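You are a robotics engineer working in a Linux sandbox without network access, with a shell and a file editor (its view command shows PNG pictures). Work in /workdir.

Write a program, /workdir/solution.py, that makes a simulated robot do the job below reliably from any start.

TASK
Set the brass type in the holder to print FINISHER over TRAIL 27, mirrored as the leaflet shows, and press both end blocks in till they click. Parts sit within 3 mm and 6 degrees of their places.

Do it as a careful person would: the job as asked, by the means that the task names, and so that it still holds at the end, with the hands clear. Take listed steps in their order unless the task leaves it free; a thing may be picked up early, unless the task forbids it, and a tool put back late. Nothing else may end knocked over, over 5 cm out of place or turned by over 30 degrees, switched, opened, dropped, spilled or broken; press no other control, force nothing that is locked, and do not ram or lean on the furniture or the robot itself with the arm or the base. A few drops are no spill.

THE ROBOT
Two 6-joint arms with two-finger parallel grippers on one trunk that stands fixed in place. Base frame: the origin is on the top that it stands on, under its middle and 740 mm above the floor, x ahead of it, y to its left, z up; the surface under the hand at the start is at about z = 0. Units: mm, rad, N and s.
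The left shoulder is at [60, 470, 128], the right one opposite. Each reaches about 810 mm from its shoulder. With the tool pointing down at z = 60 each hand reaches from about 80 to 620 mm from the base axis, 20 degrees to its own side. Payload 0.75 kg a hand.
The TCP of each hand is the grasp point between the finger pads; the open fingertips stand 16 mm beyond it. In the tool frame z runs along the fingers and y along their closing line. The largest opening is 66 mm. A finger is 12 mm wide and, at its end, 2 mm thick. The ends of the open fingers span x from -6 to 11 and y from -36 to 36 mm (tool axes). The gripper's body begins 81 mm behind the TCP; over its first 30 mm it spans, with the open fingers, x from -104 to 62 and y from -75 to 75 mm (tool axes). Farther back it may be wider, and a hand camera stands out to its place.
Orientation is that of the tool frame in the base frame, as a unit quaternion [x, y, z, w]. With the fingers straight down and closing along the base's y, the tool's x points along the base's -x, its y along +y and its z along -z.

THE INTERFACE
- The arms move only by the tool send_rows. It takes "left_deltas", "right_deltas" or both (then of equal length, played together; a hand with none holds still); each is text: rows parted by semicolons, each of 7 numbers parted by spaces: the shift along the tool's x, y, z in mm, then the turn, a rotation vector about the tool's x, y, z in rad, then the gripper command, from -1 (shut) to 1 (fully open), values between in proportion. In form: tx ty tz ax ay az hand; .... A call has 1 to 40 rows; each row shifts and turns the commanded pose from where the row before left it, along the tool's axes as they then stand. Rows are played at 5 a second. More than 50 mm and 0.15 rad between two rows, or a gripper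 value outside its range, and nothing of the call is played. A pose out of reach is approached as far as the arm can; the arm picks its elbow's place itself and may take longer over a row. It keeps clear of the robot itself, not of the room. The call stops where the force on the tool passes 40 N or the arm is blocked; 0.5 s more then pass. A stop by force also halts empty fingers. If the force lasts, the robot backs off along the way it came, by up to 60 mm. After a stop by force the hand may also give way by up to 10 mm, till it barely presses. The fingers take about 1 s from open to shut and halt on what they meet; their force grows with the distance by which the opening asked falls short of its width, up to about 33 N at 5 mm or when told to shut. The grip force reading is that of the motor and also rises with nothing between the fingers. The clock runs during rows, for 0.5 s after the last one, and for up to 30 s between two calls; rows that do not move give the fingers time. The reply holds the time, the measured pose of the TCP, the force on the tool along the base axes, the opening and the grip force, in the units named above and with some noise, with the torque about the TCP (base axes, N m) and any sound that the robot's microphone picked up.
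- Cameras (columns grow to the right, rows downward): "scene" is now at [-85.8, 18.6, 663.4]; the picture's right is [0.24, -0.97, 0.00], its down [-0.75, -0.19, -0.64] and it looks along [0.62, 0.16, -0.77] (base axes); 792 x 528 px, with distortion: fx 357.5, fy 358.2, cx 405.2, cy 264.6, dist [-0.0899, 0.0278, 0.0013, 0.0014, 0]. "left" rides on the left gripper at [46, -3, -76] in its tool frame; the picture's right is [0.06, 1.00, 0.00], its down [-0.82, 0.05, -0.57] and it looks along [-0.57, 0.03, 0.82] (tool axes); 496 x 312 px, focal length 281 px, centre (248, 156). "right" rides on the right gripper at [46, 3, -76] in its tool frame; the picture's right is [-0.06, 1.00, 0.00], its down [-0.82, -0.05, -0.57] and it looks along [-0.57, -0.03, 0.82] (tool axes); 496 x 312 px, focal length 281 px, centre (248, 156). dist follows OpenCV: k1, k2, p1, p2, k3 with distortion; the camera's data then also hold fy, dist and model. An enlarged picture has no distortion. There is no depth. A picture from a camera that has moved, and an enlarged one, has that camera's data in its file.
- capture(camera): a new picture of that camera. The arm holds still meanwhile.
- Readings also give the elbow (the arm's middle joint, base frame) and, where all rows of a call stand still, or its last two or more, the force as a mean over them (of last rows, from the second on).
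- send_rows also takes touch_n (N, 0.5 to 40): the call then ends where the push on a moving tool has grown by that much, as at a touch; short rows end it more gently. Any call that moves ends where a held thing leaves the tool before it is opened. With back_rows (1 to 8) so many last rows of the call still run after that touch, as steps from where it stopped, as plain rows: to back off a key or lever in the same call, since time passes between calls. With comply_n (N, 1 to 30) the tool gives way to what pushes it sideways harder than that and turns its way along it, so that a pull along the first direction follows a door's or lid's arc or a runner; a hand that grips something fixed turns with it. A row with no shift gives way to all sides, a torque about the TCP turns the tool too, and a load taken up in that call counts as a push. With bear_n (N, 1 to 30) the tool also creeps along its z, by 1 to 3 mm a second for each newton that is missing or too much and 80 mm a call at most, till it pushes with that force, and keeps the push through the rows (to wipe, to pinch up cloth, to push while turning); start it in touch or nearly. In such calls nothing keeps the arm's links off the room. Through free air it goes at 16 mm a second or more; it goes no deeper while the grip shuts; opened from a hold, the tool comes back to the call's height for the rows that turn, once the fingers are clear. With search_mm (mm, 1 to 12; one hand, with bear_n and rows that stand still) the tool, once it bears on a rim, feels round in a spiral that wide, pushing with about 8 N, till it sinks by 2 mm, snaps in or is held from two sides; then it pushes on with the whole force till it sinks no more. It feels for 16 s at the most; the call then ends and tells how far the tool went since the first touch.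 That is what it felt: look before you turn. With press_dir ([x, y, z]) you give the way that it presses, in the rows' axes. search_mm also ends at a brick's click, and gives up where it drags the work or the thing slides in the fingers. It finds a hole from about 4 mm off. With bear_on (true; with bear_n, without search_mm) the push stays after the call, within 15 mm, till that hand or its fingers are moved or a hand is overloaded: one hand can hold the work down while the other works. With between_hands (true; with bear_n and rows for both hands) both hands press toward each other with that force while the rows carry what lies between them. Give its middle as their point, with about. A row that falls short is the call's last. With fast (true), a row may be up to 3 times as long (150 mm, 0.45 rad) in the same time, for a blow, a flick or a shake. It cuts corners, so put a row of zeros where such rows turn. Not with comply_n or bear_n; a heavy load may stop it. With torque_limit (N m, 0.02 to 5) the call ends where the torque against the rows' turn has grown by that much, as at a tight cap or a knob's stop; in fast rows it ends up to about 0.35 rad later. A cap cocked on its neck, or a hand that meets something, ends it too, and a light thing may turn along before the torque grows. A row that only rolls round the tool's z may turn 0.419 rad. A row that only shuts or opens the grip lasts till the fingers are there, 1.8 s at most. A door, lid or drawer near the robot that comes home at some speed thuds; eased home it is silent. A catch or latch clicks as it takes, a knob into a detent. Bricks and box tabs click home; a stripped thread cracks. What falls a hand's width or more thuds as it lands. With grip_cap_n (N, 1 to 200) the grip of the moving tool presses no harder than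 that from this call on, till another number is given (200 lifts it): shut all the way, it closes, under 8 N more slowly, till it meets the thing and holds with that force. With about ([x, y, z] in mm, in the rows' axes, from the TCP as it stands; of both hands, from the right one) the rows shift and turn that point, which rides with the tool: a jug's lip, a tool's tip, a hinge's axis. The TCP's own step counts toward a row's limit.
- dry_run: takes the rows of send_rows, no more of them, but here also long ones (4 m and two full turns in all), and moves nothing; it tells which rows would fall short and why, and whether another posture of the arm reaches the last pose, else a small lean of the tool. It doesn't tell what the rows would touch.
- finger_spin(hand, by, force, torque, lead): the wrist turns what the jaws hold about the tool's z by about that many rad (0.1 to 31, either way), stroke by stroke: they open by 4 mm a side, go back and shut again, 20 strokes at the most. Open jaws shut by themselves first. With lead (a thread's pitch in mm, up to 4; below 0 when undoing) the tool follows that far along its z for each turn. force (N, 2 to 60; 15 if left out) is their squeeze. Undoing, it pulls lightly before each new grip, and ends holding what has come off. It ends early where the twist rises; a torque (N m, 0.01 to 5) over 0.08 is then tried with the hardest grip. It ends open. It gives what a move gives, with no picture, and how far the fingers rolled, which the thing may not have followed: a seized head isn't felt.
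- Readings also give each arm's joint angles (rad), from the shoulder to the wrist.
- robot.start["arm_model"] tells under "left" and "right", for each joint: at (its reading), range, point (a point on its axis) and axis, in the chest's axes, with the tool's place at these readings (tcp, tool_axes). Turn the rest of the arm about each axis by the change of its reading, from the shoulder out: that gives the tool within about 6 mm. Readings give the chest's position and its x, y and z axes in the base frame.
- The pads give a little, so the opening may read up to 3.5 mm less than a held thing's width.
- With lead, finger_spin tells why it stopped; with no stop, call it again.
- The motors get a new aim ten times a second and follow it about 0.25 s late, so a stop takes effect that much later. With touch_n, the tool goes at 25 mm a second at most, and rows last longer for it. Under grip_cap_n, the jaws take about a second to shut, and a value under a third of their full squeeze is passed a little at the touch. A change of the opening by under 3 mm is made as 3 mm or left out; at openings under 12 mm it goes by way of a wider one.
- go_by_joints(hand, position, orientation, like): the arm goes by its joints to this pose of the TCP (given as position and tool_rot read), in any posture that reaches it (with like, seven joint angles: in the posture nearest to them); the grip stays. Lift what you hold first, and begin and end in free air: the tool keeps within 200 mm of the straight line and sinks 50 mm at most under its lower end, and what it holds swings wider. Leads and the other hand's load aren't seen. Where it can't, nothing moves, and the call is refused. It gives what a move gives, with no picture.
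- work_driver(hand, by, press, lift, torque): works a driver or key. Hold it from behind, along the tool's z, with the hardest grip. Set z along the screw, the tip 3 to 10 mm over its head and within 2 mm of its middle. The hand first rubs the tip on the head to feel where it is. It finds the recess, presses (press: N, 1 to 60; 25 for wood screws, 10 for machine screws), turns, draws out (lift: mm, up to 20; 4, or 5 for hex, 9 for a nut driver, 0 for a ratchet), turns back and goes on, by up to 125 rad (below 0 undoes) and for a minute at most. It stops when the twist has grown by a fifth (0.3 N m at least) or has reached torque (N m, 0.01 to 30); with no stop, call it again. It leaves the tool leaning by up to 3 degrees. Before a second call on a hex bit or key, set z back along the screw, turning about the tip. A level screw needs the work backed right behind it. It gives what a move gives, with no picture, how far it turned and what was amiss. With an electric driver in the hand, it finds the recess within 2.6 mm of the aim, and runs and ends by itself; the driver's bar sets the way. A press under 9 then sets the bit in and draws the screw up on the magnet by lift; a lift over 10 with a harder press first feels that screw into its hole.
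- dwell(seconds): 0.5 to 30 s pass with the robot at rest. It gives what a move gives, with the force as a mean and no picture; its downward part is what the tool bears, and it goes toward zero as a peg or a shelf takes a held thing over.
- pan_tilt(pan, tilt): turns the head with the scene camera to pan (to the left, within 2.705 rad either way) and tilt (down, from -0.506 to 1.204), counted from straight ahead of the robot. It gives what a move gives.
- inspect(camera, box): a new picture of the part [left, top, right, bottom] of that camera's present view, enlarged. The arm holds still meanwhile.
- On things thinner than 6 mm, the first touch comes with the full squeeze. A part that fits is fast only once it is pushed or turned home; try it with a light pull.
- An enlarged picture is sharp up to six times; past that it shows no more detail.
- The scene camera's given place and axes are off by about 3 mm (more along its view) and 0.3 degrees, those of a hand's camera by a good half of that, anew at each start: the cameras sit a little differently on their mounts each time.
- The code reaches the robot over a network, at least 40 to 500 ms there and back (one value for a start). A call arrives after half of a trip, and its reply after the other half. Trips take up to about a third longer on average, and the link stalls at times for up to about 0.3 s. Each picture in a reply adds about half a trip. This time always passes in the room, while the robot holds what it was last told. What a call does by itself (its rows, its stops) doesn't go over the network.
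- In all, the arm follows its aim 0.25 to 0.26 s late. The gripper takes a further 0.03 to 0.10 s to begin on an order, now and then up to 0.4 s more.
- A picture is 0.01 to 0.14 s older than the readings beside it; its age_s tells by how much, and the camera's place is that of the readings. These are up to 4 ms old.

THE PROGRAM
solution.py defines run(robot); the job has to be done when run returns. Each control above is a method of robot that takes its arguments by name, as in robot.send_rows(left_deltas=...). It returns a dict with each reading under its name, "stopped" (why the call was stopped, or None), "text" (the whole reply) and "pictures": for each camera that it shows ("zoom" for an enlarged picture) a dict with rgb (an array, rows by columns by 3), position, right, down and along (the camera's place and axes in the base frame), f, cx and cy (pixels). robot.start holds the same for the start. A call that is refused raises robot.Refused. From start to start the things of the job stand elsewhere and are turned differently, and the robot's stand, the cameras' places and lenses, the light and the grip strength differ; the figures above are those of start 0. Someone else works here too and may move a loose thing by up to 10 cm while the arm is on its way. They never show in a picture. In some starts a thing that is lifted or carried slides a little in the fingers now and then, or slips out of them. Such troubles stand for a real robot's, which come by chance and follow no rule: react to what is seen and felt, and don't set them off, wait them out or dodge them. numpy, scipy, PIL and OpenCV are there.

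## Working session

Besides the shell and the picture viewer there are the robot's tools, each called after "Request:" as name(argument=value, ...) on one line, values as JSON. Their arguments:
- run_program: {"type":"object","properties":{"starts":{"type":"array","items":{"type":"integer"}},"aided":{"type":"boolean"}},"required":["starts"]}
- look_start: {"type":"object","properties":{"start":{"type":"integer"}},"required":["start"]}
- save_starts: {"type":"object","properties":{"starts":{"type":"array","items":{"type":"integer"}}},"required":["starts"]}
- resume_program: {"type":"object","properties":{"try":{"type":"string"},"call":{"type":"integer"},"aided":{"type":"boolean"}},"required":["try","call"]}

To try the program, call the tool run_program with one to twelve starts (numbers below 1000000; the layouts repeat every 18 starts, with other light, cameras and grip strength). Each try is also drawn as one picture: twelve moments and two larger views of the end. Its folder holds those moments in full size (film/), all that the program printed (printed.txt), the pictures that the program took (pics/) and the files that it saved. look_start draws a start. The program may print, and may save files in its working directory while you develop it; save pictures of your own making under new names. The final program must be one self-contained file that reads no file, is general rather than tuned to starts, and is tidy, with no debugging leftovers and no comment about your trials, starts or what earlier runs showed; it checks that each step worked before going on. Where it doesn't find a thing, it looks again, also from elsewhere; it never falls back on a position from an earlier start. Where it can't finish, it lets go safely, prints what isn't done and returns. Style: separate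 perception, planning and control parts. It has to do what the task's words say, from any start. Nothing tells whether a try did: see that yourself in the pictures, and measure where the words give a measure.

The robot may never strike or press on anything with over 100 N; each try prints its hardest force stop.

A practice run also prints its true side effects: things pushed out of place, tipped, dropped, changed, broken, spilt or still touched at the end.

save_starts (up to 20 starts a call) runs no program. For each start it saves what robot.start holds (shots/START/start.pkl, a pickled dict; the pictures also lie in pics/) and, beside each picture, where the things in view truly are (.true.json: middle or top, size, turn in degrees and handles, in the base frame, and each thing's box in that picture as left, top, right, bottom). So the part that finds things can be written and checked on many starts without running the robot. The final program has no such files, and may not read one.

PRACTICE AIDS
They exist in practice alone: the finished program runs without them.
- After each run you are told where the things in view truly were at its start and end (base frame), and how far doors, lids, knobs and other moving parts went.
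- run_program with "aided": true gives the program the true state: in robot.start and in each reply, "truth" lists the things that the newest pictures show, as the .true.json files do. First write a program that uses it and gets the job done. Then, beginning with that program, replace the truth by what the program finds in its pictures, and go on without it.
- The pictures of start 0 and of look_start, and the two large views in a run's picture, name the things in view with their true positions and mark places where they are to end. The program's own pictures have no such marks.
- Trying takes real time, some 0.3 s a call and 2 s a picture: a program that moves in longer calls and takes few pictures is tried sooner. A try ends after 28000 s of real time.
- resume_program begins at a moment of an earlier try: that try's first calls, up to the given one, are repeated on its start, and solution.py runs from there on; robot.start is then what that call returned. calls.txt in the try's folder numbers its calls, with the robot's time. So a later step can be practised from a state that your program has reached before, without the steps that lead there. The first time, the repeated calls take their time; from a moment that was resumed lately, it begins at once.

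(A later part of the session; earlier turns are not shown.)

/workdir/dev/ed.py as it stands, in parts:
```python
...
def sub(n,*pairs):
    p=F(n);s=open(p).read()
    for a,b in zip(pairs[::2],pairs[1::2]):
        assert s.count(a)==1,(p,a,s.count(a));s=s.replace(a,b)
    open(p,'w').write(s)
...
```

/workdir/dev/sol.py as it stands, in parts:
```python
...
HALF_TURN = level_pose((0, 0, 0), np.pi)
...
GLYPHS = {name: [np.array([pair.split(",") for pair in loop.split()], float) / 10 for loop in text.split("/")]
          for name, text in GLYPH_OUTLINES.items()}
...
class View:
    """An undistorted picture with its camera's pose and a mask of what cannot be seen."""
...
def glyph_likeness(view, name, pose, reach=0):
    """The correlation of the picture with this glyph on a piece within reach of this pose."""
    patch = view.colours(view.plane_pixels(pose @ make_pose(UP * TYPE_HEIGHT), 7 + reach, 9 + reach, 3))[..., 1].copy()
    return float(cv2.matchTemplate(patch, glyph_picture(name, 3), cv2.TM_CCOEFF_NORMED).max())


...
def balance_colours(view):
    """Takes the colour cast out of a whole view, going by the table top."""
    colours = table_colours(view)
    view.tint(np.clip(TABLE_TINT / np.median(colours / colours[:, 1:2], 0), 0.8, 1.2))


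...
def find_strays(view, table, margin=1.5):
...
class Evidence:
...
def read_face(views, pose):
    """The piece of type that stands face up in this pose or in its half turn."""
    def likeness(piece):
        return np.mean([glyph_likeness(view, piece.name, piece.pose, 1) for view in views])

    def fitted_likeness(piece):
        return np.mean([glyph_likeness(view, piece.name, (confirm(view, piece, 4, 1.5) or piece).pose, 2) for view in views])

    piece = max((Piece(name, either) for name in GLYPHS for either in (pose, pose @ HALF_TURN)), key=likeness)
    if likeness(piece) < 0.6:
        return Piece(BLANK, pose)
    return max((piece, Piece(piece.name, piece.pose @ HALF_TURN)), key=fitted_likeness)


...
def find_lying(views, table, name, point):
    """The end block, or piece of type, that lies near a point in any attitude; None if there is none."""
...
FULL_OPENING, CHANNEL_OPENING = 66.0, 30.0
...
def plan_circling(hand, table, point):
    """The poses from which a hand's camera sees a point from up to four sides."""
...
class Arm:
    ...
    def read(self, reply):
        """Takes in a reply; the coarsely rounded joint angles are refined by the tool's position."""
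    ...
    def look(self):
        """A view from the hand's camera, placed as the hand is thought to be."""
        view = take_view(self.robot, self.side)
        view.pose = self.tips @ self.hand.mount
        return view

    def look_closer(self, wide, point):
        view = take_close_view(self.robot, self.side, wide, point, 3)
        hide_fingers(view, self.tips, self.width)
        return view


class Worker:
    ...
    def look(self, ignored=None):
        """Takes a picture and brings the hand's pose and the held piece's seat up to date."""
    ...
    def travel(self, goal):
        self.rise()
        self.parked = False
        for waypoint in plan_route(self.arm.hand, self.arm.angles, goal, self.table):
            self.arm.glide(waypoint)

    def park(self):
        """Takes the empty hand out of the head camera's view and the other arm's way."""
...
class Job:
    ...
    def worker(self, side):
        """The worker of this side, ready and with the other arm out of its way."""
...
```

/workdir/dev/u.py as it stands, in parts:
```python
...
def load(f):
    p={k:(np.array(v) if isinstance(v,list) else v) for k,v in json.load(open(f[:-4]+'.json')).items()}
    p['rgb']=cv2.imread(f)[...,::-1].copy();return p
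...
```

```bash
cd /workdir; cat src/7_control.py
```

```text
# ======================================================================================
# Control
# ======================================================================================

PAD_GIVE = 1.0
ROW_TIME = 0.2
FAST, SLOW = 130.0, 15.0
LEVERS = np.array([450.0, 450.0, 400.0, 220.0, 220.0, 40.0])


class Friction:
    """How far each joint comes to rest from its command, by its load and the way it last turned.

    Each joint has a small Kalman filter over the terms 1, load, way and way x load, in mrad.
    """

    def __init__(self):
        self.terms = np.array([(0, 0, -2, 0), (-1, 22, -9, -10), (4, 4, -8, 0),
                               (0, 0, -1, 0), (0, 0, -4, 0), (0, 0, -3, 0)], float)
        doubts = [(1, 0, 1, 0), (5, 8, 4, 5), (4, 4, 3, 2), (1, 0, 1, 0), (2, 0, 2, 0), (1, 0, 2, 0)]
        self.covariances = np.array([np.diag(np.square(doubt)) for doubt in doubts], float)
        self.noise = np.array([2.0, 3.0, 4.0, 2.0, 3.5, 3.5])

    @staticmethod
    def features(loads, ways):
        return np.c_[np.ones(6), loads, ways, ways * loads]

    def lag(self, loads, ways):
        return (self.features(loads, ways) * self.terms).sum(1) / 1000

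    def learn(self, loads, ways, lags):
        for joint, feature in enumerate(self.features(loads, ways)):
            if ways[joint]:
                covariance = self.covariances[joint] + np.diag([0.01, 0, 0.01, 0]) * self.noise[joint] ** 2
                spread = np.sqrt(feature @ covariance @ feature + self.noise[joint] ** 2)
                gain = covariance @ feature / spread ** 2
                surprise = 1000 * lags[joint] - feature @ self.terms[joint]
                self.terms[joint] += gain * np.clip(surprise, -2 * spread, 2 * spread)
                self.covariances[joint] = covariance - np.outer(gain, feature @ covariance)


class Arm:
    """Drives one arm so that its true fingertips go where they are wanted."""

    def __init__(self, robot, side):
        self.robot, self.side = robot, side
        self.hand = Hand(robot.start, side)
        self.chain = self.hand.chain
        self.friction = Friction()
        self.angles, self.clicks = self.chain.zero, 0
        self.read(robot.start)
        self.commanded = self.chain.tool
        self.opening = FULL_OPENING

    @property
    def tips(self):
        return self.hand.forward(self.angles)[0]

    @property
    def gripping(self):
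        return self.opening == 0 and self.width > 8 and self.reply[f"{self.side}_grasp_force"] > 5

    def read(self, reply):
        """Takes in a reply; the coarsely rounded joint angles are refined by the tool's position."""
        angles = np.array(reply[f"{self.side}_joint angles"])[JOINTS]
        pose, jacobian = self.chain.forward(angles)
        slopes = jacobian[:3]
        miss = reply[f"{self.side}_position"] - pose[:3, 3]
        angles = angles + slopes.T @ np.linalg.solve(slopes @ slopes.T + 280.0 ** 2 * np.eye(3), miss)
        self.hand.fade(2 + norm((angles - self.angles) * np.maximum(LEVERS, 100)))
        self.angles, self.width, self.reply = angles, reply[f"{self.side}_width"], reply
        self.clicks += any(line.startswith("heard") and ("snap" in line or "click" in line)
                           for line in reply["text"].splitlines())

    def play(self, poses):
        """Sends the tool through these poses, one a row. Gives the reason if the arm was stopped."""
        rows = []
        for pose in poses:
            step = difference(inverse(self.commanded) @ pose, np.eye(4))
            for left in range(int(max(norm(step[:3]) / 48, norm(step[3:]) / 0.145)) + 1, 0, -1):
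                step = difference(inverse(self.commanded) @ pose, np.eye(4)) / left
                self.commanded = self.commanded @ make_pose(step[:3], step[3:])
                rows.append(" ".join(f"{value:.6f}" for value in (*step, 2 * self.opening / FULL_OPENING - 1)))
        for first in range(0, len(rows), 40):
            self.read(self.robot.send_rows(**{f"{self.side}_deltas": ";".join(rows[first:first + 40])}))
            if self.reply["stopped"]:
                self.commanded = self.chain.forward(self.angles)[0]
                return self.reply["stopped"].split(";")[0]
            if "out of reach" in self.reply["text"]:
                sag = self.friction.lag(self.chain.loads(self.angles), np.zeros(6))
                self.commanded = self.chain.forward(self.angles - sag)[0]
                return "at the end of its reach"
        return None

    def stroke(self, goal, speed, free=False):
        """Moves the tips straight toward a goal, leading each joint by its friction. Gives what play gives."""
        way = difference(goal, self.tips)
        length = max(norm(way[:3]), 140 * norm(way[3:]))
        count = int(length / speed / ROW_TIME + 0.4 * length ** 0.5) + 2
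        times = np.arange(1, count + 1) / count
        path = straight_path(self.hand, self.angles, goal, times ** 2 * (3 - 2 * times))
        if path is None:
            raise Setback(f"the {self.side} arm cannot reach its goal")
        anchor, ways, poses = self.angles, np.zeros(6), []
        for angles in path:
            turning = abs(angles - anchor) * LEVERS > 0.3
            ways, anchor = np.where(turning, np.sign(angles - anchor), ways), np.where(turning, angles, anchor)
            command = angles - self.friction.lag(self.chain.loads(angles), ways)
            poses.append(self.chain.forward(command)[0])
        stopped = self.play(poses)
        if free and not stopped:
            self.friction.learn(self.chain.loads(self.angles), ways, self.angles - command)
        return stopped

    def glide(self, goal, speed=FAST):
        """Moves through free air. Friction alone can stop a fast move, so it is tried once more, slowly."""
        stopped = self.stroke(goal, speed, True)
        if stopped and "force" in stopped:
            stopped = self.stroke(goal, speed / 3, True)
        if stopped:
            raise Setback(f"the {self.side} arm was {stopped}")

    def settle(self, goal, tolerance):
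        """Corrects the tips until they are within a tolerance (mm along the tool's axes) of a goal."""
        far_off = 0
        for _ in range(8):
            miss = difference(inverse(goal) @ self.tips, np.eye(4))
            if np.all(abs(miss[:3]) < tolerance) and norm(miss[3:]) < 1.2 * DEG:
                return
            far_off = far_off + 1 if norm(miss[:3]) > 4 else 0
            if far_off > 3:
                raise Setback(f"something is in the {self.side} hand's way")
            self.glide(goal, 2 * SLOW)

    def set_opening(self, opening):
        self.opening = opening
        self.play([self.commanded])

    def jump(self, goal):
        """Goes to a goal in free air by the joints, which also makes the commanded pose known exactly."""
        angles = self.hand.solve(goal)
        pose = self.chain.forward(angles)[0]
        try:
            self.read(self.robot.go_by_joints(hand=self.side, position=pose[:3, 3].tolist(),
                                              orientation=Rotation.from_matrix(pose[:3, :3]).as_quat().tolist(),
                                              like=np.insert(angles, 2, 0.0).tolist()))
        except self.robot.Refused:
            self.glide(goal)
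        else:
            self.commanded = self.chain.forward(self.angles)[0] if self.reply["stopped"] else pose

    def look(self):
        """A view from the hand's camera, placed as the hand is thought to be."""
        view = take_view(self.robot, self.side)
        view.pose = self.tips @ self.hand.mount
        return view

    def look_closer(self, wide, point):
        view = take_close_view(self.robot, self.side, wide, point, 3)
        hide_fingers(view, self.tips, self.width)
        return view
```

```bash
cd /workdir; cat src/8_job.py
```

```text
class Worker:
    """The skills of one arm: looking, taking, carrying, putting down, setting and pressing."""

    def __init__(self, robot, side):
        self.arm = Arm(robot, side)
        self.table = None
        self.held = self.seat = None
        self.parked = self.calibrated = self.oriented = self.located = self.watching = False

    def look(self, ignored=None):
        """Takes a picture and brings the hand's pose and the held piece's seat up to date."""
        arm = self.arm
        view = arm.look()
        if self.held is not None:
            self.check_seat(view)
            view.paint(view.hidden, Piece(self.held.name, arm.tips @ self.seat).corners, 5)
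        hide_fingers(view, arm.tips, arm.width)
        self.located = arm.hand.locate(view, arm.angles, self.table, ignored)
        return view

    def check_seat(self, view):
        arm = self.arm
        if not arm.gripping:
            raise Setback(f"{label(self.held.name)} has slipped out of the fingers")
        seat = fit_held(view, self.held.name, arm.tips, self.seat) if self.watching else self.seat
        if seat is not None:
            self.seat = seat
        elif arm.tips[2, 3] > CARRY_HEIGHT - 10:
            raise Setback(f"{label(self.held.name)} has slid in the fingers")

    def rise(self, height=CARRY_HEIGHT):
        if self.arm.tips[2, 3] < height - 6:
            self.arm.glide(within_reach(self.arm.hand, at_height(self.arm.tips, height)))

    def draw_back(self):
        self.arm.glide(within_reach(self.arm.hand, drawn_back(self.arm.tips)))

    def travel(self, goal):
        self.rise()
        self.parked = False
        for waypoint in plan_route(self.arm.hand, self.arm.angles, goal, self.table):
            self.arm.glide(waypoint)

    def park(self):
        """Takes the empty hand out of the head camera's view and the other arm's way."""
        arm = self.arm
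        if self.parked:
            return
        shoulder = arm.chain.shoulder
        goal = make_pose((shoulder[0] + 240, shoulder[1] + 70 * (shoulder[1] > 0), SURVEY_HEIGHT)) @ FINGERS_DOWN
        if self.table is None:
            self.rise(SURVEY_HEIGHT - 50)
        else:
            self.travel(goal)
        arm.jump(goal)
        self.parked = True
        self.calibrated = self.calibrated or arm.hand.calibrate_mount(arm.look(), arm.width)

    def orient(self):
        """Finds the hand's errors for the first time, from high over the holder or a tray."""
        shoulder = self.arm.chain.shoulder
        for thing in sorted([self.table.holder] + self.table.trays, key=lambda pose: norm(pose[:3, 3] - shoulder)):
            toward = (thing[:3, 3] - shoulder) * (1, 1, 0)
            place = shoulder + unit(toward) * np.clip(norm(toward) - 20, 250, 520)
            for height in (120, 90):
                self.travel(at_height(level_pose(place, np.arctan2(toward[1], toward[0])) @ FINGERS_DOWN, height))
                self.look()
            if self.located:
                self.oriented = True
                return
        raise Setback(f"the {self.arm.side} hand's camera does not find the holder or a tray")

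    def circle(self, point):
        """Close views of a point from all the sides that the hand can reach."""
        views = []
        self.arm.opening = FULL_OPENING
        for pose in plan_circling(self.arm.hand, self.table, point):
            try:
                self.travel(pose)
            except Setback:
                self.park()
            else:
                views.append(self.arm.look_closer(self.look(), point))
        return views

    def sight(self, piece, reach):
        """The pose of a loose piece as the hand's camera sees it."""
        view = self.look(piece)
        seen = confirm(view, piece, reach, 1.5) if piece.upright else confirm_fallen(view, self.table, piece, reach)
        if seen is None:
            raise Setback(f"{label(piece.name)} is not where it was")
        piece.pose = seen.pose
        return seen.pose

    def take(self, move):
        """Picks a piece up. It leaves the map even if this fails, so that it is then examined anew."""
        arm, piece = self.arm, move.piece
        arm.opening = move.opening
        arm.hand.failed_grips.append(piece.pose @ move.grip)
        self.travel(drawn_back(piece.pose @ move.grip))
        try:
            arm.settle(self.sight(piece, 9) @ move.grip @ make_pose(-17 * UP), (1.5, 1.5, 3))
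            arm.settle(self.sight(piece, 3) @ move.grip, (1.2, 1.0, 1.0))
        finally:
            self.table.loose.remove(piece)
        miss = difference(inverse(arm.tips) @ piece.pose @ move.grip, np.eye(4))
        arm.set_opening(0.0)
        if abs(arm.width + PAD_GIVE - abs(move.grip[:3, 1]) @ piece.size) > (1.2 if piece.upright else 3.5):
            raise Setback(f"the fingers did not close squarely on {label(piece.name)}")
        arm.hand.failed_grips.pop()
        self.held, self.watching = piece, piece.upright
        self.seat = make_pose(miss[:3] * (1, 0, 1), miss[3:] * (0, 1, 0)) @ inverse(move.grip)
        self.rise(max(CARRY_HEIGHT, arm.tips[2, 3] + 20))
        self.look()

    def holding_at(self, pose):
        """The pose of the tips that has the held piece in this pose."""
        return pose @ inverse(self.seat)

    def release(self, opening):
        """Lets go and draws the hand back. An upright piece is checked and returns to the map."""
        piece, self.held = self.held, None
        piece.pose = pose = self.arm.tips @ self.seat
        self.arm.set_opening(opening)
        self.draw_back()
        if self.watching:
            piece.pose = at_height(level_pose(pose[:3, 3], yaw_of(pose)), self.table.ground(pose[:3, 3]))
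            self.table.loose.append(piece)
            piece.pose = at_height(self.sight(piece, 4), self.table.ground(pose[:3, 3]))

    def put_down(self, goal, opening):
        self.travel(at_height(self.holding_at(goal), CARRY_HEIGHT))
        self.look()
        self.arm.glide(self.holding_at(raised(goal, 7)))
        self.look()
        self.arm.stroke(self.holding_at(raised(goal, -1)), SLOW)
        self.release(opening)

    def free_hand(self):
        """Empties the hand after a setback: what it still holds goes onto a bare spot."""
        arm = self.arm
        if self.held is not None:
            origin, self.held.pose = self.held.pose, arm.tips @ self.seat
            arm.set_opening(0.0)
            if arm.gripping:
                self.watching, opening = False, float(round(arm.width) + 16)
                self.put_down(plan_landing(arm.hand, self.table, self.held, inverse(self.seat), opening, origin), opening)
        self.held = None
        if arm.opening == 0:
            arm.set_opening(max(arm.width + 8, 12.0))
        if arm.tips[2, 3] < CARRY_HEIGHT - 6:
            self.draw_back()

    def offset_from(self, slot):
        """Where the held piece's foot is from a slot, along the holder's axes."""
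        return ((self.arm.tips @ self.seat)[:3, 3] - slot[:3, 3]) @ self.table.holder[:3, :3]

    def beside(self, slot, offset):
        """The pose of the tips that has the held piece's foot at this offset from a slot."""
        return self.holding_at(make_pose(self.table.holder[:3, :3] @ offset) @ slot)

    def enter_channel(self, slot, above, below):
        """Lowers the held piece into its channel; above and below are how far short of its slot it keeps."""
        arm = self.arm
        self.travel(at_height(self.beside(slot, (-above, 0, 0)), CARRY_HEIGHT))
        self.look()
        grip = inverse(self.seat)
        if not (7.5 < grip[2, 3] < 18 and abs(grip[0, 3]) < 7 and slant(grip) < 28 * DEG):
            raise Setback(f"{label(self.held.name)} sits badly in the fingers")
        arm.settle(self.beside(slot, (-above, 0, 32)), (3, 3, 8))
        for _ in range(5):
            arm.glide(self.beside(slot, (-above, 0, 12)), 3 * SLOW)
            self.look()
            arm.settle(self.beside(slot, (-below, 0, 11)), (1.2, 0.8, 2))
            arm.stroke(self.beside(slot, (-below, 0, 2)), SLOW)
            self.look()
            if self.offset_from(slot)[2] < 5:
                return
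        raise Setback(f"{label(self.held.name)} does not enter the channel")

    def set_type(self, slot, slack):
        """Lowers the held type into its channel short of its slot and slides it up to the line."""
        self.enter_channel(slot, slack + 3.5, slack + 3.5)
        for push in (1.0, 2.0, 3.0):
            self.arm.stroke(self.beside(slot, (push, 0, 0.5)), SLOW)
            self.look()
            if self.offset_from(slot)[0] > -0.7:
                break
        self.release(CHANNEL_OPENING)

    def set_block(self, slot):
        """Lowers the held end block into its slot and presses on it with the fingertips till it clicks."""
        arm = self.arm
        self.enter_channel(slot, 0.5, 0.0)
        clicks = arm.clicks
        arm.stroke(self.beside(slot, (0, 0, 1)), SLOW)
        self.release(CHANNEL_OPENING)
        top = level_pose(apply(slot, BLOCK_HEIGHT * UP), yaw_of(self.table.holder)) @ FINGERS_DOWN
        arm.set_opening(8.0)
        arm.settle(raised(top, 10), (1, 1, 2))
        before = arm.clicks
        for depth in (6, 10, 14, 18, 23, 30):
            if arm.stroke(raised(top, -depth), SLOW) is not None or arm.clicks > before:
                break
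        self.rise()
        if arm.clicks == clicks:
            raise Setback("an end block did not click")


# ======================================================================================
# The job
# ======================================================================================

PATIENCE = 16  # rounds in a row without a further piece set


class Job:
    """Works in rounds. Each begins with a fresh map of the table and goes on until a step fails."""

    def __init__(self, robot):
        self.surveyor = Surveyor(robot)
        self.workers = {side: Worker(robot, side) for side in ("left", "right")}
        self.hands = [worker.arm.hand for worker in self.workers.values()]
        self.table = self.handled = None
        self.filled = [0] * len(LINES)
        self.spare_homes, self.upset = {}, set()

    def undone(self):
        """What is left to do, in words."""
        left = []
        for line, text in enumerate(LINES):
            count = len(self.table.lines[line]) if self.table else 0
            if count < len(text):
                left.append(f'"{text[count:]}" of the line "{text}" is not set')
            if count <= len(text):
                left.append(f'the end block of the line "{text}" is not clicked in')
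        return left

    def worker(self, side):
        """The worker of this side, ready and with the other arm out of its way."""
        for other, worker in self.workers.items():
            if other != side:
                worker.park()
        if not self.workers[side].oriented:
            self.workers[side].orient()
        return self.workers[side]

    def withdraw(self):
        for worker in self.workers.values():
            worker.free_hand()
            worker.park()

    def survey(self):
        """Maps the table anew. Type that turns out to stand in its slot joins its line."""
        self.withdraw()
        self.table = table = self.surveyor.survey(self.table, self.filled)
        for worker in self.workers.values():
            worker.table = table
        if self.lacking():
            self.find_lacking()
        for (line, text), piece in itertools.product(enumerate(LINES), list(table.loose)):
            count = len(table.lines[line])
            if piece.name == text[count:count + 1] and piece.is_in(table.slot(line, count)):
                self.join(line, piece)

    def join(self, line, piece):
        self.table.loose.remove(piece)
        self.table.lines[line].append(piece)
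        self.filled[line] = len(self.table.lines[line])

    def lacking(self):
        """The names of the pieces that the map lacks, unless those whose faces are not read make up for them."""
        names = [piece.name for piece in self.table.pieces]
        wanted = collections.Counter([*"".join(LINES), *BLOCK * len(LINES), *self.spare_homes])
        lacking = wanted - collections.Counter(names)
        return set(lacking) if sum(lacking.values()) > names.count(None) else set()

    def strays(self):
        """The strays that the head camera shows, then those that the hands' cameras find all over the table."""
        yield from self.table.strays
        for hand in self.hands:
            for pose in plan_lookouts(hand, self.table):
                worker = self.worker(hand.side)
                worker.arm.opening = FULL_OPENING
                worker.travel(pose)
                view = worker.look()
                balance_colours(view)
                yield from find_strays(view, self.table, 5)

    def find_lacking(self):
        """Examines strays from all sides until no piece is lacking."""
        examined = []
        for stray in self.strays():
            if any(other.name == stray.name and norm(other.point - stray.point) < 15 for other in examined):
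                continue
            examined.append(stray)
            sides, _, side = max((len(plan_circling(hand, self.table, stray.point)), -norm(hand.chain.shoulder - stray.point),
                                  hand.side) for hand in self.hands)
            if sides + len(stray.views) < 2:
                continue
            stray = replace(stray, views=stray.views + self.worker(side).circle(stray.point))
            while self.lacking() and (piece := examine(stray, self.table, self.lacking())):
                self.table.loose.append(piece.facing_like(self.handled.pose if self.handled else self.table.holder))
            if not self.lacking():
                return

    def take(self, move):
        self.handled = move.piece
        self.worker(move.side).take(move)

    def put_down(self, move):
        self.workers[move.side].put_down(move.goal, move.opening)

    def plan(self, piece, slot, direct=True):
        """The piece's next move. A grip that has failed is tried again only if there is no other."""
        move = plan_move(self.hands, self.table, piece, slot, direct)
        if move is None and any(hand.failed_grips for hand in self.hands):
            for hand in self.hands:
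                hand.failed_grips.clear()
            return self.plan(piece, slot, direct)
        return move

    def tidy(self):
        """Moves one piece that lies on the holder or is not upright to a bare spot. Tells if there was one.

        Where the fingers have no room at any of them, a neighbour is moved first.
        """
        astray = [piece for piece in self.table.loose if not piece.upright or self.table.ground(piece.middle) == BED_TOP]
        astray.sort(key=lambda piece: -piece.middle[2])
        neighbours = [other for other in self.table.loose
                      if other not in astray and any(norm(other.middle - piece.middle) < 45 for piece in astray)]
        for piece in astray + neighbours:
            if move := self.plan(piece, self.table.slot(0, 0), direct=False):
                self.upset.add(piece.name)
                self.take(move)
                self.put_down(move)
                return True
        if astray:
            raise Setback(f"{label(astray[0].name)} has fallen where no hand can take it")
        return False

    def fetch(self, name, slot):
        """Has an arm take a piece of this name for a slot, by way of a bare spot if need be. Gives its move."""
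        pieces = [piece for piece in self.table.loose if piece.name == name]
        if not pieces:
            raise Setback(f"{label(name)} is not in sight")
        piece = min(pieces, key=lambda piece: norm(piece.middle - slot[:3, 3]))
        for _ in range(3):
            move = self.plan(piece, slot)
            if move is None:
                break
            self.take(move)
            if move.final:
                return move
            self.put_down(move)
        raise Setback(f"{label(name)} cannot be brought to its place")

    def note_spares(self):
        """Notes where the spare type stands, and whether a falling piece has knocked any over or round."""
        spares = {piece.name: piece.pose for piece in self.table.loose if piece.name in GLYPHS.keys() - set("".join(LINES))}
        for name, home in self.spare_homes.items():
            pose = spares.get(name)
            if pose is None or (angle_between(pose, home) > 20 * DEG and norm(pose[:3, 3] - home[:3, 3]) < 25):
                self.upset.add(name)
        self.spare_homes.update({name: pose for name, pose in spares.items() if name not in self.upset})

    def restore_spares(self):
        for name in self.upset & self.spare_homes.keys() & {piece.name for piece in self.table.loose}:
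            self.put_down(self.fetch(name, self.spare_homes[name]))
            self.upset.remove(name)

    def set_next(self, line):
        """Sets the next piece of a line, or its end block."""
        table, pieces = self.table, self.table.lines[line]
        name, slot = (LINES[line] + BLOCK)[len(pieces)], table.slot(line, len(pieces))
        move = self.fetch(name, slot)
        self.filled[line] = len(pieces)
        if name == BLOCK:
            self.workers[move.side].set_block(move.goal)
        else:
            slack = -apply(inverse(table.slot(line, len(pieces) - 1)), pieces[-1].middle)[0] if pieces else 0.0
            self.workers[move.side].set_type(move.goal, max(slack, 0.0))
            if not move.piece.is_in(slot):
                raise Setback(f"{label(name)} is not in its slot")
        self.join(line, move.piece)

    def work(self):
        """One round. Tells whether its map showed the job done."""
        self.survey()
        self.note_spares()
        if self.tidy():
            return False
        done = not self.undone()
        for with_block, (line, text) in itertools.product((False, True), enumerate(LINES)):
            while len(self.table.lines[line]) < len(text) + with_block:
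                self.set_next(line)
        self.restore_spares()
        self.withdraw()
        return done


def run(robot):
    job = Job(robot)
    best = idle = 0
    while idle < PATIENCE:
        try:
            if job.work():
                print("Both lines are set and both end blocks have clicked.")
                return
        except (Setback, robot.Refused) as setback:
            print(f"Setback: {setback}.")
        best, idle = max(best, sum(job.filled)), 0 if sum(job.filled) > best else idle + 1
    try:
        job.withdraw()
    except (Setback, robot.Refused) as setback:
        print(f"The hands could not be taken clear: {setback}.")
    print(f"Not done: {'; '.join(job.undone()) or 'the last check of the table'}.")
```

```bash
cd /workdir/dev; cat solution_stress.py solution_dev.py; cat wrap.py hooks.py; cat ev.py tr.sh smoke.sh build.sh ed.py; ls ../runs | tail -30
```

```text
import sys; sys.path.insert(0,'/workdir/dev')
import wrap
wrap.S.drop=.15
def run(robot): wrap.main(robot,quiet=True)
import sys; sys.path.insert(0,'/workdir/dev')
import wrap
def run(robot): wrap.main(robot,quiet=True)
"dev wrapper: records replies, traces skills"
import sol,pickle,time,traceback,sys,numpy as np,functools,gzip
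from sol import *
np.set_printoptions(precision=1,suppress=True,linewidth=200)
class S: drop=0;rng=None;n=0;t=0;f=None;data=[];job=None
def log(*a): print('%4d %6.1f'%(S.n,S.t),*a,file=S.f,flush=True)
class Rec:
    def __init__(s,robot):
        s.r=robot;s.start=robot.start;s.Refused=robot.Refused;s.f=open('replies.pkl','wb');pickle.dump(robot.start,s.f)
    def __getattr__(s,k):
        def call(**kw):
            if S.drop and k=='send_rows': kw=stress(kw)
            try: r=getattr(s.r,k)(**kw)
            except s.Refused as e: pickle.dump((k,kw,str(e)),s.f);log('REFUSED',k,e);raise
            S.n+=1;S.t=r.get('t',S.t);c=dict(r);c['pictures']={n:{a:b for a,b in p.items() if a!='rgb'} for n,p in r.get('pictures',{}).items()}
            pickle.dump((k,kw,c),s.f);s.f.flush();note(k,r);return r
        return call
def stress(kw):
    (key,rows),=kw.items();rows=[r.split() for r in rows.split(';')];w=S.job.workers[key[:-7]];a=w.arm
    if S.rng is None: S.rng=np.random.default_rng()
    z0,z1=a.tips[2,3],a.commanded[2,3]-16
    if w.held is None or a.opening or len(rows)<6 or z1<55 or S.rng.random()>S.drop*(1 if z0>55 else .6)*(1 if w.watching else .3): return kw
    k=int(S.rng.integers(0 if z0>55 else 3,len(rows)))
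    for r in rows[k:]: r[6]='%.3f'%((a.width+12)/33-1)
    log('DROP',repr(w.held.name),k,len(rows))
    return {key:';'.join(' '.join(r) for r in (rows+[['0']*6+[rows[-1][6]]]*2+[['0']*6+['-1']]*4)[:40])}
def note(k,r):
    if k not in('inspect','capture'):
        x=[l for l in r['text'].split('\n') if not l.startswith(('t:','left_','right_','left joints','right joints','stop','chest','head pan'))]
        if x or r.get('stopped'): log('TEXT',k,r.get('stopped'),x)
def patch(o,name,after=None,before=None):
    f=getattr(o,name)
    @functools.wraps(f)
    def g(*a,**k):
        b=before(*a,**k) if before else None
        r=f(*a,**k)
        if after: after(r,b,*a,**k)
        return r
    setattr(o,name,staticmethod(g) if isinstance(vars(o).get(name),staticmethod) else g)
U=np.array([1,1,1,1/DEG,1/DEG,1/DEG])
def six(T): return difference(T,np.eye(4))*U
exec(open('/workdir/dev/hooks.py').read())
def main(robot,fn=None,rec=True,quiet=False):
    if quiet: sol.print=lambda s:s.startswith('Setback') or print(s[:40])
    S.f=open('trace.txt' if rec else '/tmp/trace.txt','w');t=time.process_time()
    try: (fn or sol.run)(Rec(robot) if rec else robot)
    except Exception: traceback.print_exc(file=S.f);print(traceback.format_exc()[-100:])
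    log('cpu',time.process_time()-t)
    if rec: pickle.dump(S.data,open('data.pkl','wb'))
def _g(r,b,arm,goal,speed=FAST,free=False,**k):
    log('  glide' if free else '  touch',arm.side[0],goal[:3,3],'miss',six(inverse(goal)@arm.tips),'F%.0f'%norm(arm.reply[arm.side+'_contact_force']))
    S.data.append(('mv',arm.side,S.n,free,b,arm.hand.solve(goal),arm.angles,six(inverse(goal)@arm.tips),np.array(arm.reply[arm.side+'_contact_force']),S.fr));S.fr=None
patch(sol.Arm,'stroke',_g,lambda arm,*a,**k:arm.angles);S.fr=None
patch(sol.Friction,'learn',before=lambda s,loads,ways,lags:setattr(S,'fr',(loads,ways,lags,s.lag(loads,ways))))
patch(sol.Arm,'set_opening',lambda r,b,arm,o:log('  grip',o,'w',arm.width,'f',arm.reply[arm.side+'_grasp_force']))
patch(sol.Arm,'jump',lambda r,b,arm,goal:log('  jump',arm.side[0],six(inverse(goal)@arm.tips)))
patch(sol,'fit_landmarks',lambda f,b,*a:log('    loc n%d s%.2f'%(f.seen,f.support),f.offset*U,'sd',np.sqrt(np.diag(f.covariance))*U))
def _h(r,b,v,n,t,s):
    f=max(S.fits,key=lambda f:f.support) if r is None else min(S.fits,key=lambda f:abs(f.pose-t@r).sum())
    log('    held',None if r is None else np.r_[apply(r,UP*12),np.arcsin(r[0,2])/DEG],'n%d s%.2f'%(f.seen,f.support))
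patch(sol,'fit_held',_h,lambda *a:S.fits.clear());S.fits=[]
patch(sol,'fit_model',lambda f,b,*a,**k:(setattr(S,'fit',f),S.fits.append(f)))
patch(sol,'glyph_likeness',lambda f,b,*a,**k:setattr(S,'lk',f));S.lk=0
def _c(r,b,v,p,*a,**k):
    if v.focal<500 or r is None: log('    confirm',repr(p.name),None if r is None else six(inverse(p.pose)@r.pose),'s%.2f l%.2f'%(S.fit.support,S.lk))
patch(sol,'confirm',_c)
patch(sol.Surveyor,'survey',lambda t,b,*a:log('SURVEY',t.holder[:2,3],'leaf',None if t.leaflet is None else t.leaflet[:3,3],'trays',len(t.trays),'bare',len(t.bare),'strays',[(x.name,*x.point.round().astype(int).tolist()) for x in t.strays],len(t.loose),' '.join('%r(%.0f,%.0f,%.0f)'%(p.name,*p.pose[:2,3],yaw_of(p.pose)/DEG) for p in t.loose)))
patch(sol.Worker,'take',before=lambda w,m:log('TAKE',m.side,repr(m.piece.name),m.piece.middle,'up',m.piece.pose[2,:3],'->',m.goal[:3,3],'up',m.goal[2,:3],'pitch %.0f/%.0f'%tuple(np.arcsin((p@m.grip)[2,0])/DEG for p in (m.piece.pose,m.goal)),m.opening,'final' if m.final else ''))
for _n in ('put_down','set_type','set_block','circle'):
    patch(sol.Worker,_n,before=lambda w,*a,_n=_n:log(_n.upper(),w.arm.side,a[0] if _n=='circle' else ''))
patch(sol,'fit_body',lambda r,b,*a:setattr(S,'fb',r[0]))
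def _ff(r,b,views,table,name,point):
    log('FALLEN',len(views),'%.2f'%S.fb,None if r is None else (r.name,r.middle.round(1).tolist(),r.pose[2,:3].round(2).tolist()))
    def pack(v): v=copy.copy(v);v.rgb=np.uint8(np.clip(v.rgb,0,255));return v.__dict__
    pickle.dump(([pack(v) for v in views],table,name,point),open('fallen%d.pkl'%S.n,'wb'))
patch(sol,'find_lying',_ff)
patch(sol,'find_standing',lambda r,b,*a:r and log('STANDING',r.name,r.middle,'%.0f'%(yaw_of(r.pose)/DEG)))
patch(sol,'confirm_fallen',lambda r,b,v,t,p,*a:log('    confirm_fallen',None if r is None else r.middle-p.middle))
patch(sol,'plan_move',lambda r,b,*a,**k:(time.process_time()-b>1.5 or r is None) and log('PLAN',r is not None,'%.1fs'%(time.process_time()-b)),lambda *a,**k:time.process_time())
patch(sol.Worker,'offset_from',lambda r,b,*a:log('   offset',r))
patch(sol.Setback,'__init__',before=lambda s,*a:log('SETBACK',*a))
patch(sol.Job,'__init__',before=lambda s,*a:setattr(S,'job',s))
patch(sol,'confirm_in_line',lambda r,b,v,p:S.ln.append('%s%s%s'%(p.name,'%.2f'%S.lk if p.name in GLYPHS else '','' if r is p else '?' if r else '!')));S.ln=[]
patch(sol.Surveyor,'read_lines',lambda r,b,v,t,f:S.ln and log('LINE',[len(l) for l in t.lines],' '.join(S.ln)),lambda *a:S.ln.clear())
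import copy
patch(sol.Worker,'look',lambda v,b,w,ignored=None,**k:S.data.append(('look',w.arm.side,S.n,v.pose.copy(),w.arm.tips,w.arm.width,w.held and w.held.name,w.seat,copy.deepcopy((ignored,dataclasses.replace(w.table,bare=None,strays=[]))),w.located)))
import dataclasses
"compact event list: ev.py run [from to]"
import sys,re
lo,hi=map(int,sys.argv[2:4]) if len(sys.argv)>2 else (0,1e9);out=[];hot=False;last=""
I=lambda s:','.join('%.0f'%float(x) for x in re.findall(r'-?[\d.]+',s))
F=lambda s:','.join(('%.1f'%float(x)).replace('-0.0','0').replace('0.0','0').replace('1.0','1') for x in re.findall(r'-?[\d.]+',s))
for l in open(f'/workdir/runs/{sys.argv[1]}/trace.txt'):
    w=l.split()
    if len(w)<3 or not w[0].isdigit():
        if 'Error' in l: out.append(l)
        continue
    if not lo<=int(w[0])<=hi: continue
    b=re.findall(r'\[(.*?)\]',l);n=re.search(r"None|'.'",l);n=n and n.group(0).strip("'").replace('None','?').replace(' ','_')
    if w[2]=='TAKE':
        last=n
        if hot: out.append(f"{w[3][0]}{n}>{'set' if 'final' in l else I(b[2])} p{l.split('pitch ')[1].split()[0]};");hot=False
    elif w[2]=='SETBACK': out.append('\n'+w[0]+' '+('slip '+last if 'slipped' in l or 'left the tool' in l else ' '.join(w[3:])[:60])+':')
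    elif w[2]=='SURVEY': hot=True
    elif w[2]=='FALLEN': out.append(f"{w[0]}:v{w[3]} {w[4]}"+(f" {n}@{I(b[0])} u{F(b[1])}" if b else ''))
    elif w[2]=='STANDING': out.append(f"{w[0]}:st {w[3]}@{I(b[0])}")
    elif w[2]=='PLAN': out.append('plan'+w[3][0]+w[4])
print(' '.join(out))
# tr.sh run from to [egrep pattern]
awk -v a=$2 -v b=$3 '$1>=a && $1<=b' /workdir/runs/$1/trace.txt | grep -E "${4:-.}" | sed 's/  */ /g;s/\[ /[/g;s/ \]/]/g;s/ sd .*//;s/-0\. /0 /g;s/\. / /g;s/^ *\([0-9]*\) [0-9.]*/\1/' | cut -c1-${5:-200}
# smoke.sh run ncalls
cd /workdir/dev; sh build.sh; python3 -c "import replay;replay.replay('$1',$2)"; grep -cE . /tmp/trace.txt; grep -E 'SETBACK|Error|LINE' /tmp/trace.txt | head -${3:-6} | cut -c1-200; tail -1 /tmp/trace.txt | cut -c1-100
cd /workdir; export LC_ALL=C; cat $(ls src/[0-9]*.py | sort) > dev/sol.py
import glob
def F(n): return glob.glob('/workdir/src/%s_*.py'%n)[0]
def sub(n,*pairs):
    p=F(n);s=open(p).read()
    for a,b in zip(pairs[::2],pairs[1::2]):
        assert s.count(a)==1,(p,a,s.count(a));s=s.replace(a,b)
    open(p,'w').write(s)
def block(n,a,b,new):
    p=F(n);s=open(p).read();i=s.index(a);j=s.index(b,i+1) if b else len(s);open(p,'w').write(s[:i]+new+s[j:])
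014_start9
017_start0
017_start10
017_start5
017_start9
019_start11
019_start12
019_start13
019_start14
019_start15
019_start16
019_start17
019_start9
020_start1
020_start15
020_start16
020_start2
021_start16
021_start3
021_start4
021_start6
021_start7
021_start8
022_start16
023_start22
023_start23
023_start24
023_start32
023_start33
023_start34
```

```bash
cd /workdir/dev; cat > /tmp/e.py <<'EOF'
from ed import *
sub(8,'''    def circle(self, point):
        """Close views of a point from all the sides that the hand can reach."""
        views = []
        self.arm.opening = FULL_OPENING
        for pose in plan_circling(self.arm.hand, self.table, point):
            try:
                self.travel(pose)
            except Setback:
                self.park()
            else:
                views.append(self.arm.look_closer(self.look(), point))
        return views
''','''    def look_from(self, pose):
        """The view from a pose, with the fingers wide open; None if the hand does not get there."""
        self.arm.opening = FULL_OPENING
        try:
            self.travel(pose)
        except Setback:
            self.park()
            return None
        return self.look()

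    def circle(self, point):
        """Close views of a point from all the sides that the hand can reach."""
        views = map(self.look_from, plan_circling(self.arm.hand, self.table, point))
        return [self.arm.look_closer(view, point) for view in views if view]
''','''                worker = self.worker(hand.side)
                worker.arm.opening = FULL_OPENING
                worker.travel(pose)
                view = worker.look()
                balance_colours(view)
                yield from find_strays(view, self.table, 5)
''','''                if view := self.worker(hand.side).look_from(pose):
                    balance_colours(view)
                    yield from find_strays(view, self.table, 5)
''')
EOF
python3 -c "exec(open('/tmp/e.py').read())"; sh build.sh; ls ../runs/023_start32/*.pkl ../runs/023_start34/*.pkl; ls; cat u.py | head -60
```

```text
../runs/023_start32/data.pkl
../runs/023_start32/fallen173.pkl
../runs/023_start32/fallen214.pkl
../runs/023_start32/fallen460.pkl
../runs/023_start32/fallen505.pkl
../runs/023_start32/fallen762.pkl
../runs/023_start32/fallen807.pkl
../runs/023_start32/fallen971.pkl
../runs/023_start32/replies.pkl
../runs/023_start34/data.pkl
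../runs/023_start34/fallen1006.pkl
../runs/023_start34/fallen1040.pkl
../runs/023_start34/fallen177.pkl
../runs/023_start34/fallen245.pkl
../runs/023_start34/fallen264.pkl
../runs/023_start34/fallen301.pkl
../runs/023_start34/fallen343.pkl
../runs/023_start34/fallen64.pkl
../runs/023_start34/fallen969.pkl
../runs/023_start34/replies.pkl
__pycache__
ba.py
build.sh
dr.py
ed.py
ev.py
fallen109.pkl
fallen113.pkl
fallen222.pkl
fallen262.pkl
fallen335.pkl
fallen48.pkl
fallen481.pkl
fallen511.pkl
fallen548.pkl
fallen621.pkl
fallen72.pkl
first.pkl
glyph.py
glyph2.py
glyph_avg.pkl
hb.py
hold.pkl
hooks.py
hv.py
lay.py
loc.pkl
lv.py
mk.py
mont.py
pm.py
pr.py
replay.py
smoke.sh
sol.py
sol_020.py
sol_021.py
solution_dev.py
solution_stress.py
st.py
t1.py
t2.py
t3.py
t4.py
t5.py
t6.py
t7.py
t8.py
t9.py
tables.pkl
tf.py
th.py
tho.py
tk.py
tl.py
tp.py
tq.py
tr.sh
ts.py
tt.py
u.py
wide.py
wrap.py
x.py
import json,numpy as np,cv2
from scipy.spatial.transform import Rotation as Rot
np.set_printoptions(precision=2,suppress=True,linewidth=200)
def load(f):
    p={k:(np.array(v) if isinstance(v,list) else v) for k,v in json.load(open(f[:-4]+'.json')).items()}
    p['rgb']=cv2.imread(f)[...,::-1].copy();return p
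def back(p,uv,z):
    K=np.array([[p['f'],0,p['cx']],[0,p.get('fy',p['f']),p['cy']],[0,0,1]])
    n=cv2.undistortPoints(np.array(uv,float).reshape(-1,1,2),K,np.array(p.get('dist',np.zeros(5)))).reshape(-1,2)
    d=n[:,:1]*p['right']+n[:,1:]*p['down']+p['along']
    return p['position']+d*((z-p['position'][2])/d[:,2:])
def plots(fn,panels,cols=3,W=420,H=300):
    "panels: list of (title,[(x,y),...],line)"
    ims=[];C=[(200,0,0),(0,0,220),(0,150,0),(0,140,220),(150,0,150),(100,100,100),(150,150,0)]
    for P in panels:
        t,S=P[:2];im=np.full((H,W,3),255,np.uint8)
        X=np.concatenate([s[0] for s in S]);Y=np.concatenate([s[1] for s in S]);x0,x1,y0,y1=X.min(),X.max()+1e-9,Y.min(),Y.max()+1e-9
        f=lambda x,y:(int(45+(x-x0)/(x1-x0)*(W-55)),int(H-20-(y-y0)/(y1-y0)*(H-40)))
        if y0<0<y1: cv2.line(im,f(x0,0),f(x1,0),(200,200,200))
        if x0<0<x1: cv2.line(im,f(0,y0),f(0,y1),(200,200,200))
        for i,s in enumerate(S):
            pts=[f(x,y) for x,y in zip(*s)]
            for q in pts: cv2.circle(im,q,2,C[i%7],-1)
            if len(P)>2: cv2.polylines(im,[np.array(pts)],False,C[i%7])
        for s,q in ((t,(60,12)),('%.3g'%y1,(0,22)),('%.3g'%y0,(0,H-20)),('%.3g'%x0,(40,H-4)),('%.3g'%x1,(W-45,H-4))): cv2.putText(im,s,q,0,.4,(0,0,0))
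        ims.append(im)
    while len(ims)%cols: ims.append(ims[0]*0+255)
    cv2.imwrite(fn,np.vstack([np.hstack(ims[i:i+cols]) for i in range(0,len(ims),cols)]))
def replies(d):
    import pickle
    f=open(f'/workdir/runs/{d}/replies.pkl','rb');st=pickle.load(f);L=[]
    try:
        while 1:L.append(pickle.load(f))
    except Exception: pass
    return st,L
def picfiles(d):
    "call number -> picture file"
    import glob
    st,L=replies(d);F=sorted(glob.glob(f'/workdir/runs/{d}/pics/*.png'),key=lambda f:int(f.split('/')[-1].split('_')[0]));F=[f for f in F if '/000_' not in f]
    L=[x for x in L if not isinstance(x[2],str)]
    return dict(zip([i+1 for i,x in enumerate(L) if x[0] in('inspect','capture')],F))
def views(d,calls=None):
    "call -> (kw,picture,last readings)"
    st,L=replies(d);P=picfiles(d);last=st;out={}
    for i,(k,kw,r) in enumerate([x for x in L if not isinstance(x[2],str)]):
        if k in('inspect','capture'):
            if calls is None or i+1 in calls:
                p=dict(list(r['pictures'].values())[0]);p['rgb']=cv2.imread(P[i+1])[...,::-1];out[i+1]=(kw,p,last)
        else: last=r
    return out
def draw(v,E,box=None,k=3):
    import sol
    im=cv2.resize(np.clip(v.rgb,0,255).astype(np.uint8)[...,::-1],None,fx=k,fy=k,interpolation=cv2.INTER_CUBIC)
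    e,n,t,f=sol.match_edges(v,E,1)
    for q,ok,tt in zip(v.project(e[:,:3]),f,t):
        q=tuple(int(x) for x in (q+.5)*k);cv2.circle(im,q,1,(0,255,0) if ok else (0,0,255),-1)
        if ok: cv2.line(im,q,tuple(int(x) for x in (tt+.5)*k),(255,0,255))
    if box is None: return im
    if np.ndim(box)==0: c=v.project(E[:,:3]).mean(0).astype(int);box=(c[0]-box,c[1]-box,c[0]+box,c[1]+box)
    im=cv2.copyMakeBorder(im,600,600,600,600,0);return im[600+k*box[1]:600+k*box[3],600+k*box[0]:600+k*box[2]]
```

```bash
cd /workdir/dev; cat > /tmp/e.py <<'EOF'
from ed import *
sub(8,'''        views = map(self.look_from, plan_circling(self.arm.hand, self.table, point))
        return [self.arm.look_closer(view, point) for view in views if view]
''','''        return [self.arm.look_closer(view, point) for pose in plan_circling(self.arm.hand, self.table, point)
                if (view := self.look_from(pose))]
''')
EOF
python3 -c "exec(open('/tmp/e.py').read())"; sh build.sh; cat > /tmp/t2.py <<'EOF'
import sys;sys.path.insert(0,'/workdir/dev')
import sol,pickle,glob
from sol import *
np.set_printoptions(precision=2,suppress=True,linewidth=200)
sys.modules['__main__'].Table=Table
rf=sol.read_face
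def rf2(views,pose):
    out=[]
    for reach in (1,3,4):
        L={(n,k):[glyph_likeness(v,n,p,reach) for v in views] for n in GLYPHS for k,p in enumerate((pose,pose@HALF_TURN))}
        b=max(L,key=lambda k:np.mean(L[k]));out.append('%s %.2f'%(b[0],np.mean(L[b])))
    print('   ',out,np.array(L[b]))
    return rf(views,pose)
sol.read_face=rf2
for f in sorted(glob.glob('/workdir/runs/02[013]*/fallen*.pkl')):
    try: V,t,name,pt=pickle.load(open(f,'rb'))
    except Exception as e: print(f,e);continue
    if name: continue
    n=f.split('fallen')[1][:-4];l=[l for l in open(f.rsplit('/',1)[0]+'/trace.txt') if l.split()[:1]==[n] and 'FALLEN' in l][-1]
    if not(l.strip().endswith('1.0])') or l.strip().endswith('0.99])')) or l.strip().endswith('-1.0])'): continue
    vs=[]
    for d in V: v=View.__new__(View);v.__dict__=d;v.rgb=np.float32(v.rgb);vs.append(v)
    print(f[14:],l.split('FALLEN')[1].strip()[:14],end='');find_lying(vs,t,name,pt)
EOF
python3 /tmp/t2.py
```

```text
020_start1/fallen800.pkl 4 0.79 (' ', [    ['L 0.17', 'L 0.52', 'L 0.62'] [0.68 0.51 0.52 0.78]
021_start3/fallen816.pkl 3 1.01 (' ', [    ['L 0.14', 'L 0.62', 'L 0.74'] [0.78 0.74 0.71]
021_start8/fallen735.pkl 5 0.97 (' ', [    ['L 0.20', 'L 0.52', 'L 0.64'] [0.7  0.51 0.78 0.7  0.52]
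023_start23/fallen889.pkl 4 0.79 (' ', [    ['L 0.27', 'L 0.47', 'L 0.60'] [0.55 0.78 0.68 0.39]
023_start32/fallen173.pkl 4 0.66 (' ', [    ['I 0.59', 'I 0.86', 'I 0.87'] [0.93 0.82 0.86 0.86]
023_start32/fallen762.pkl 4 0.75 (' ', [    ['L 0.14', 'L 0.53', 'L 0.62'] [0.63 0.52 0.56 0.77]
023_start32/fallen807.pkl 4 0.75 (' ', [    ['L 0.17', 'L 0.52', 'L 0.62'] [0.63 0.49 0.58 0.77]
023_start34/fallen177.pkl 5 0.76 ('I', [    ['I 0.73', 'I 0.90', 'I 0.91'] [0.95 0.96 0.87 0.92 0.86]
023_start34/fallen264.pkl 4 0.58 (' ', [    ['I 0.57', 'I 0.82', 'I 0.85'] [0.8  0.92 0.84 0.85]
```

```bash
cd /workdir/dev; cat > /tmp/e.py <<'EOF'
from ed import *
sub('5b','glyph_likeness(view, piece.name, piece.pose, 1) for view in views','glyph_likeness(view, piece.name, piece.pose, 2) for view in views','if likeness(piece) < 0.6:','if likeness(piece) < 0.55:')
EOF
python3 -c "exec(open('/tmp/e.py').read())"; sh build.sh; sed -i 's/(1,3,4)/(2,)/' /tmp/t2.py; python3 /tmp/t2.py; python3 ev.py 023_start23 660 900; cat tho.py; cat /tmp/t.py
```

```text
020_start1/fallen800.pkl 4 0.79 (' ', [    ['L 0.37'] [0.55 0.09 0.23 0.63]
021_start3/fallen816.pkl 3 1.01 (' ', [    ['L 0.39'] [0.43 0.35 0.38]
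021_start8/fallen735.pkl 5 0.97 (' ', [    ['L 0.36'] [0.34 0.47 0.41 0.25 0.31]
023_start23/fallen889.pkl 4 0.79 (' ', [    ['L 0.40'] [ 0.44  0.67  0.62 -0.15]
023_start32/fallen173.pkl 4 0.66 (' ', [    ['I 0.79'] [0.73 0.82 0.76 0.86]
023_start32/fallen762.pkl 4 0.75 (' ', [    ['L 0.36'] [0.39 0.51 0.26 0.29]
023_start32/fallen807.pkl 4 0.75 (' ', [    ['L 0.36'] [0.4  0.53 0.23 0.26]
023_start34/fallen177.pkl 5 0.76 ('I', [    ['I 0.88'] [0.95 0.79 0.87 0.92 0.86]
023_start34/fallen264.pkl 4 0.58 (' ', [    ['I 0.71'] [0.8  0.92 0.28 0.85]
683:v5 1.10 ?@168,-30,6 u-1,0,0 planT1.9s l?>173,127,8 p-1/-0; 726:v5 1.12 ?@180,120,6 u-1,0,0 l?>180,150,8 p-0/-0; 767:v5 1.15 ?@179,139,5 u1,0,0 l?>180,130,8 p-1/-0; 807:v5 1.15 ?@180,120,6 u-1,0,0 l?>180,150,8 p-1/-0; 845:v5 1.14 ?@179,140,6 u-1,0,0 r?>160,-4,3 p-40/30; 889:v4 0.79 _@160,-4,10 u0,0,1 l_>set p0/0;
import u,glob,pickle,os,sol
from sol import *
if not os.path.exists('hold.pkl'):
    C=[]
    for d in sorted(glob.glob('/workdir/runs/01[79]_*')+glob.glob('/workdir/runs/02[013-9]_*')+glob.glob('/workdir/runs/03?_*')):
        r=d.split('/')[-1];V=[x[1] for n,x in sorted(u.views(r,range(12)).items()) if x[0]['camera']=='scene'];C.append((r,V[0],V[1]))
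    pickle.dump(C,open('hold.pkl','wb'))
C=pickle.load(open('hold.pkl','rb'));U=np.array([1,1,1,1/DEG,1/DEG,1/DEG])
def get(c):
    w=View(c[1]);balance_colours(w);v=View(c[2]);v.tint(w.gain);return v,holder_guesses(w)[0]
def old(v,g): return fit_model(v,lambda p:holder_edges(v.eye,p),g,[10,10,10,.006,.006,.1],(6,3,1.5,1))
if __name__=='__main__':
    for c in C:
        v,g=get(c);f=old(v,g);print(c[0],'%.2f'%f.support,f.offset*U)
        if c[0]=='019_start15': u.save([u.draw(v,holder_edges(v.eye,p),(150,100,650,430),2)[::1,::1] for p in (f.pose,)],1)
import sys;sys.path.insert(0,'/workdir/dev')
from tho import *
import json
R=[];O=[];S=[];E=[]
for c in C:
    v,g=get(c);f=fit_holder(v,g);O.append(f.offset[3:5]/DEG);S.append(f.support)
    e,n,p,ok=match_edges(v,holder_edges(v.eye,f.pose),2.5);m=((p-v.project(e[:,:3]))*n).sum(1)*v.depth(e[:,:3])/v.focal;q=apply(inverse(f.pose),e[:,:3]);x,y,z=q.T;red=e[:,10]<-.9
    G=[y>60,y<-61,x>98,x<-98,(z>19)&(y>41),(z>19)&(y<-41),(z>19)&(x>77)&~red,(z>19)&(x<-77),(abs(z-8)<.01)&(y>-50),(abs(z-8)<.01)&(y<-60),red&((e[:,6:9]@f.pose[:3,1])>.5),red&((e[:,6:9]@f.pose[:3,1])<-.5)]
    R.append([np.median(m[k&ok]) if (k&ok).sum()>3 else np.nan for k in G])
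np.set_printoptions(precision=2);print(np.nanmedian(R,0),np.mean(O,0),np.std(O,0),min(S),np.median(S))
```

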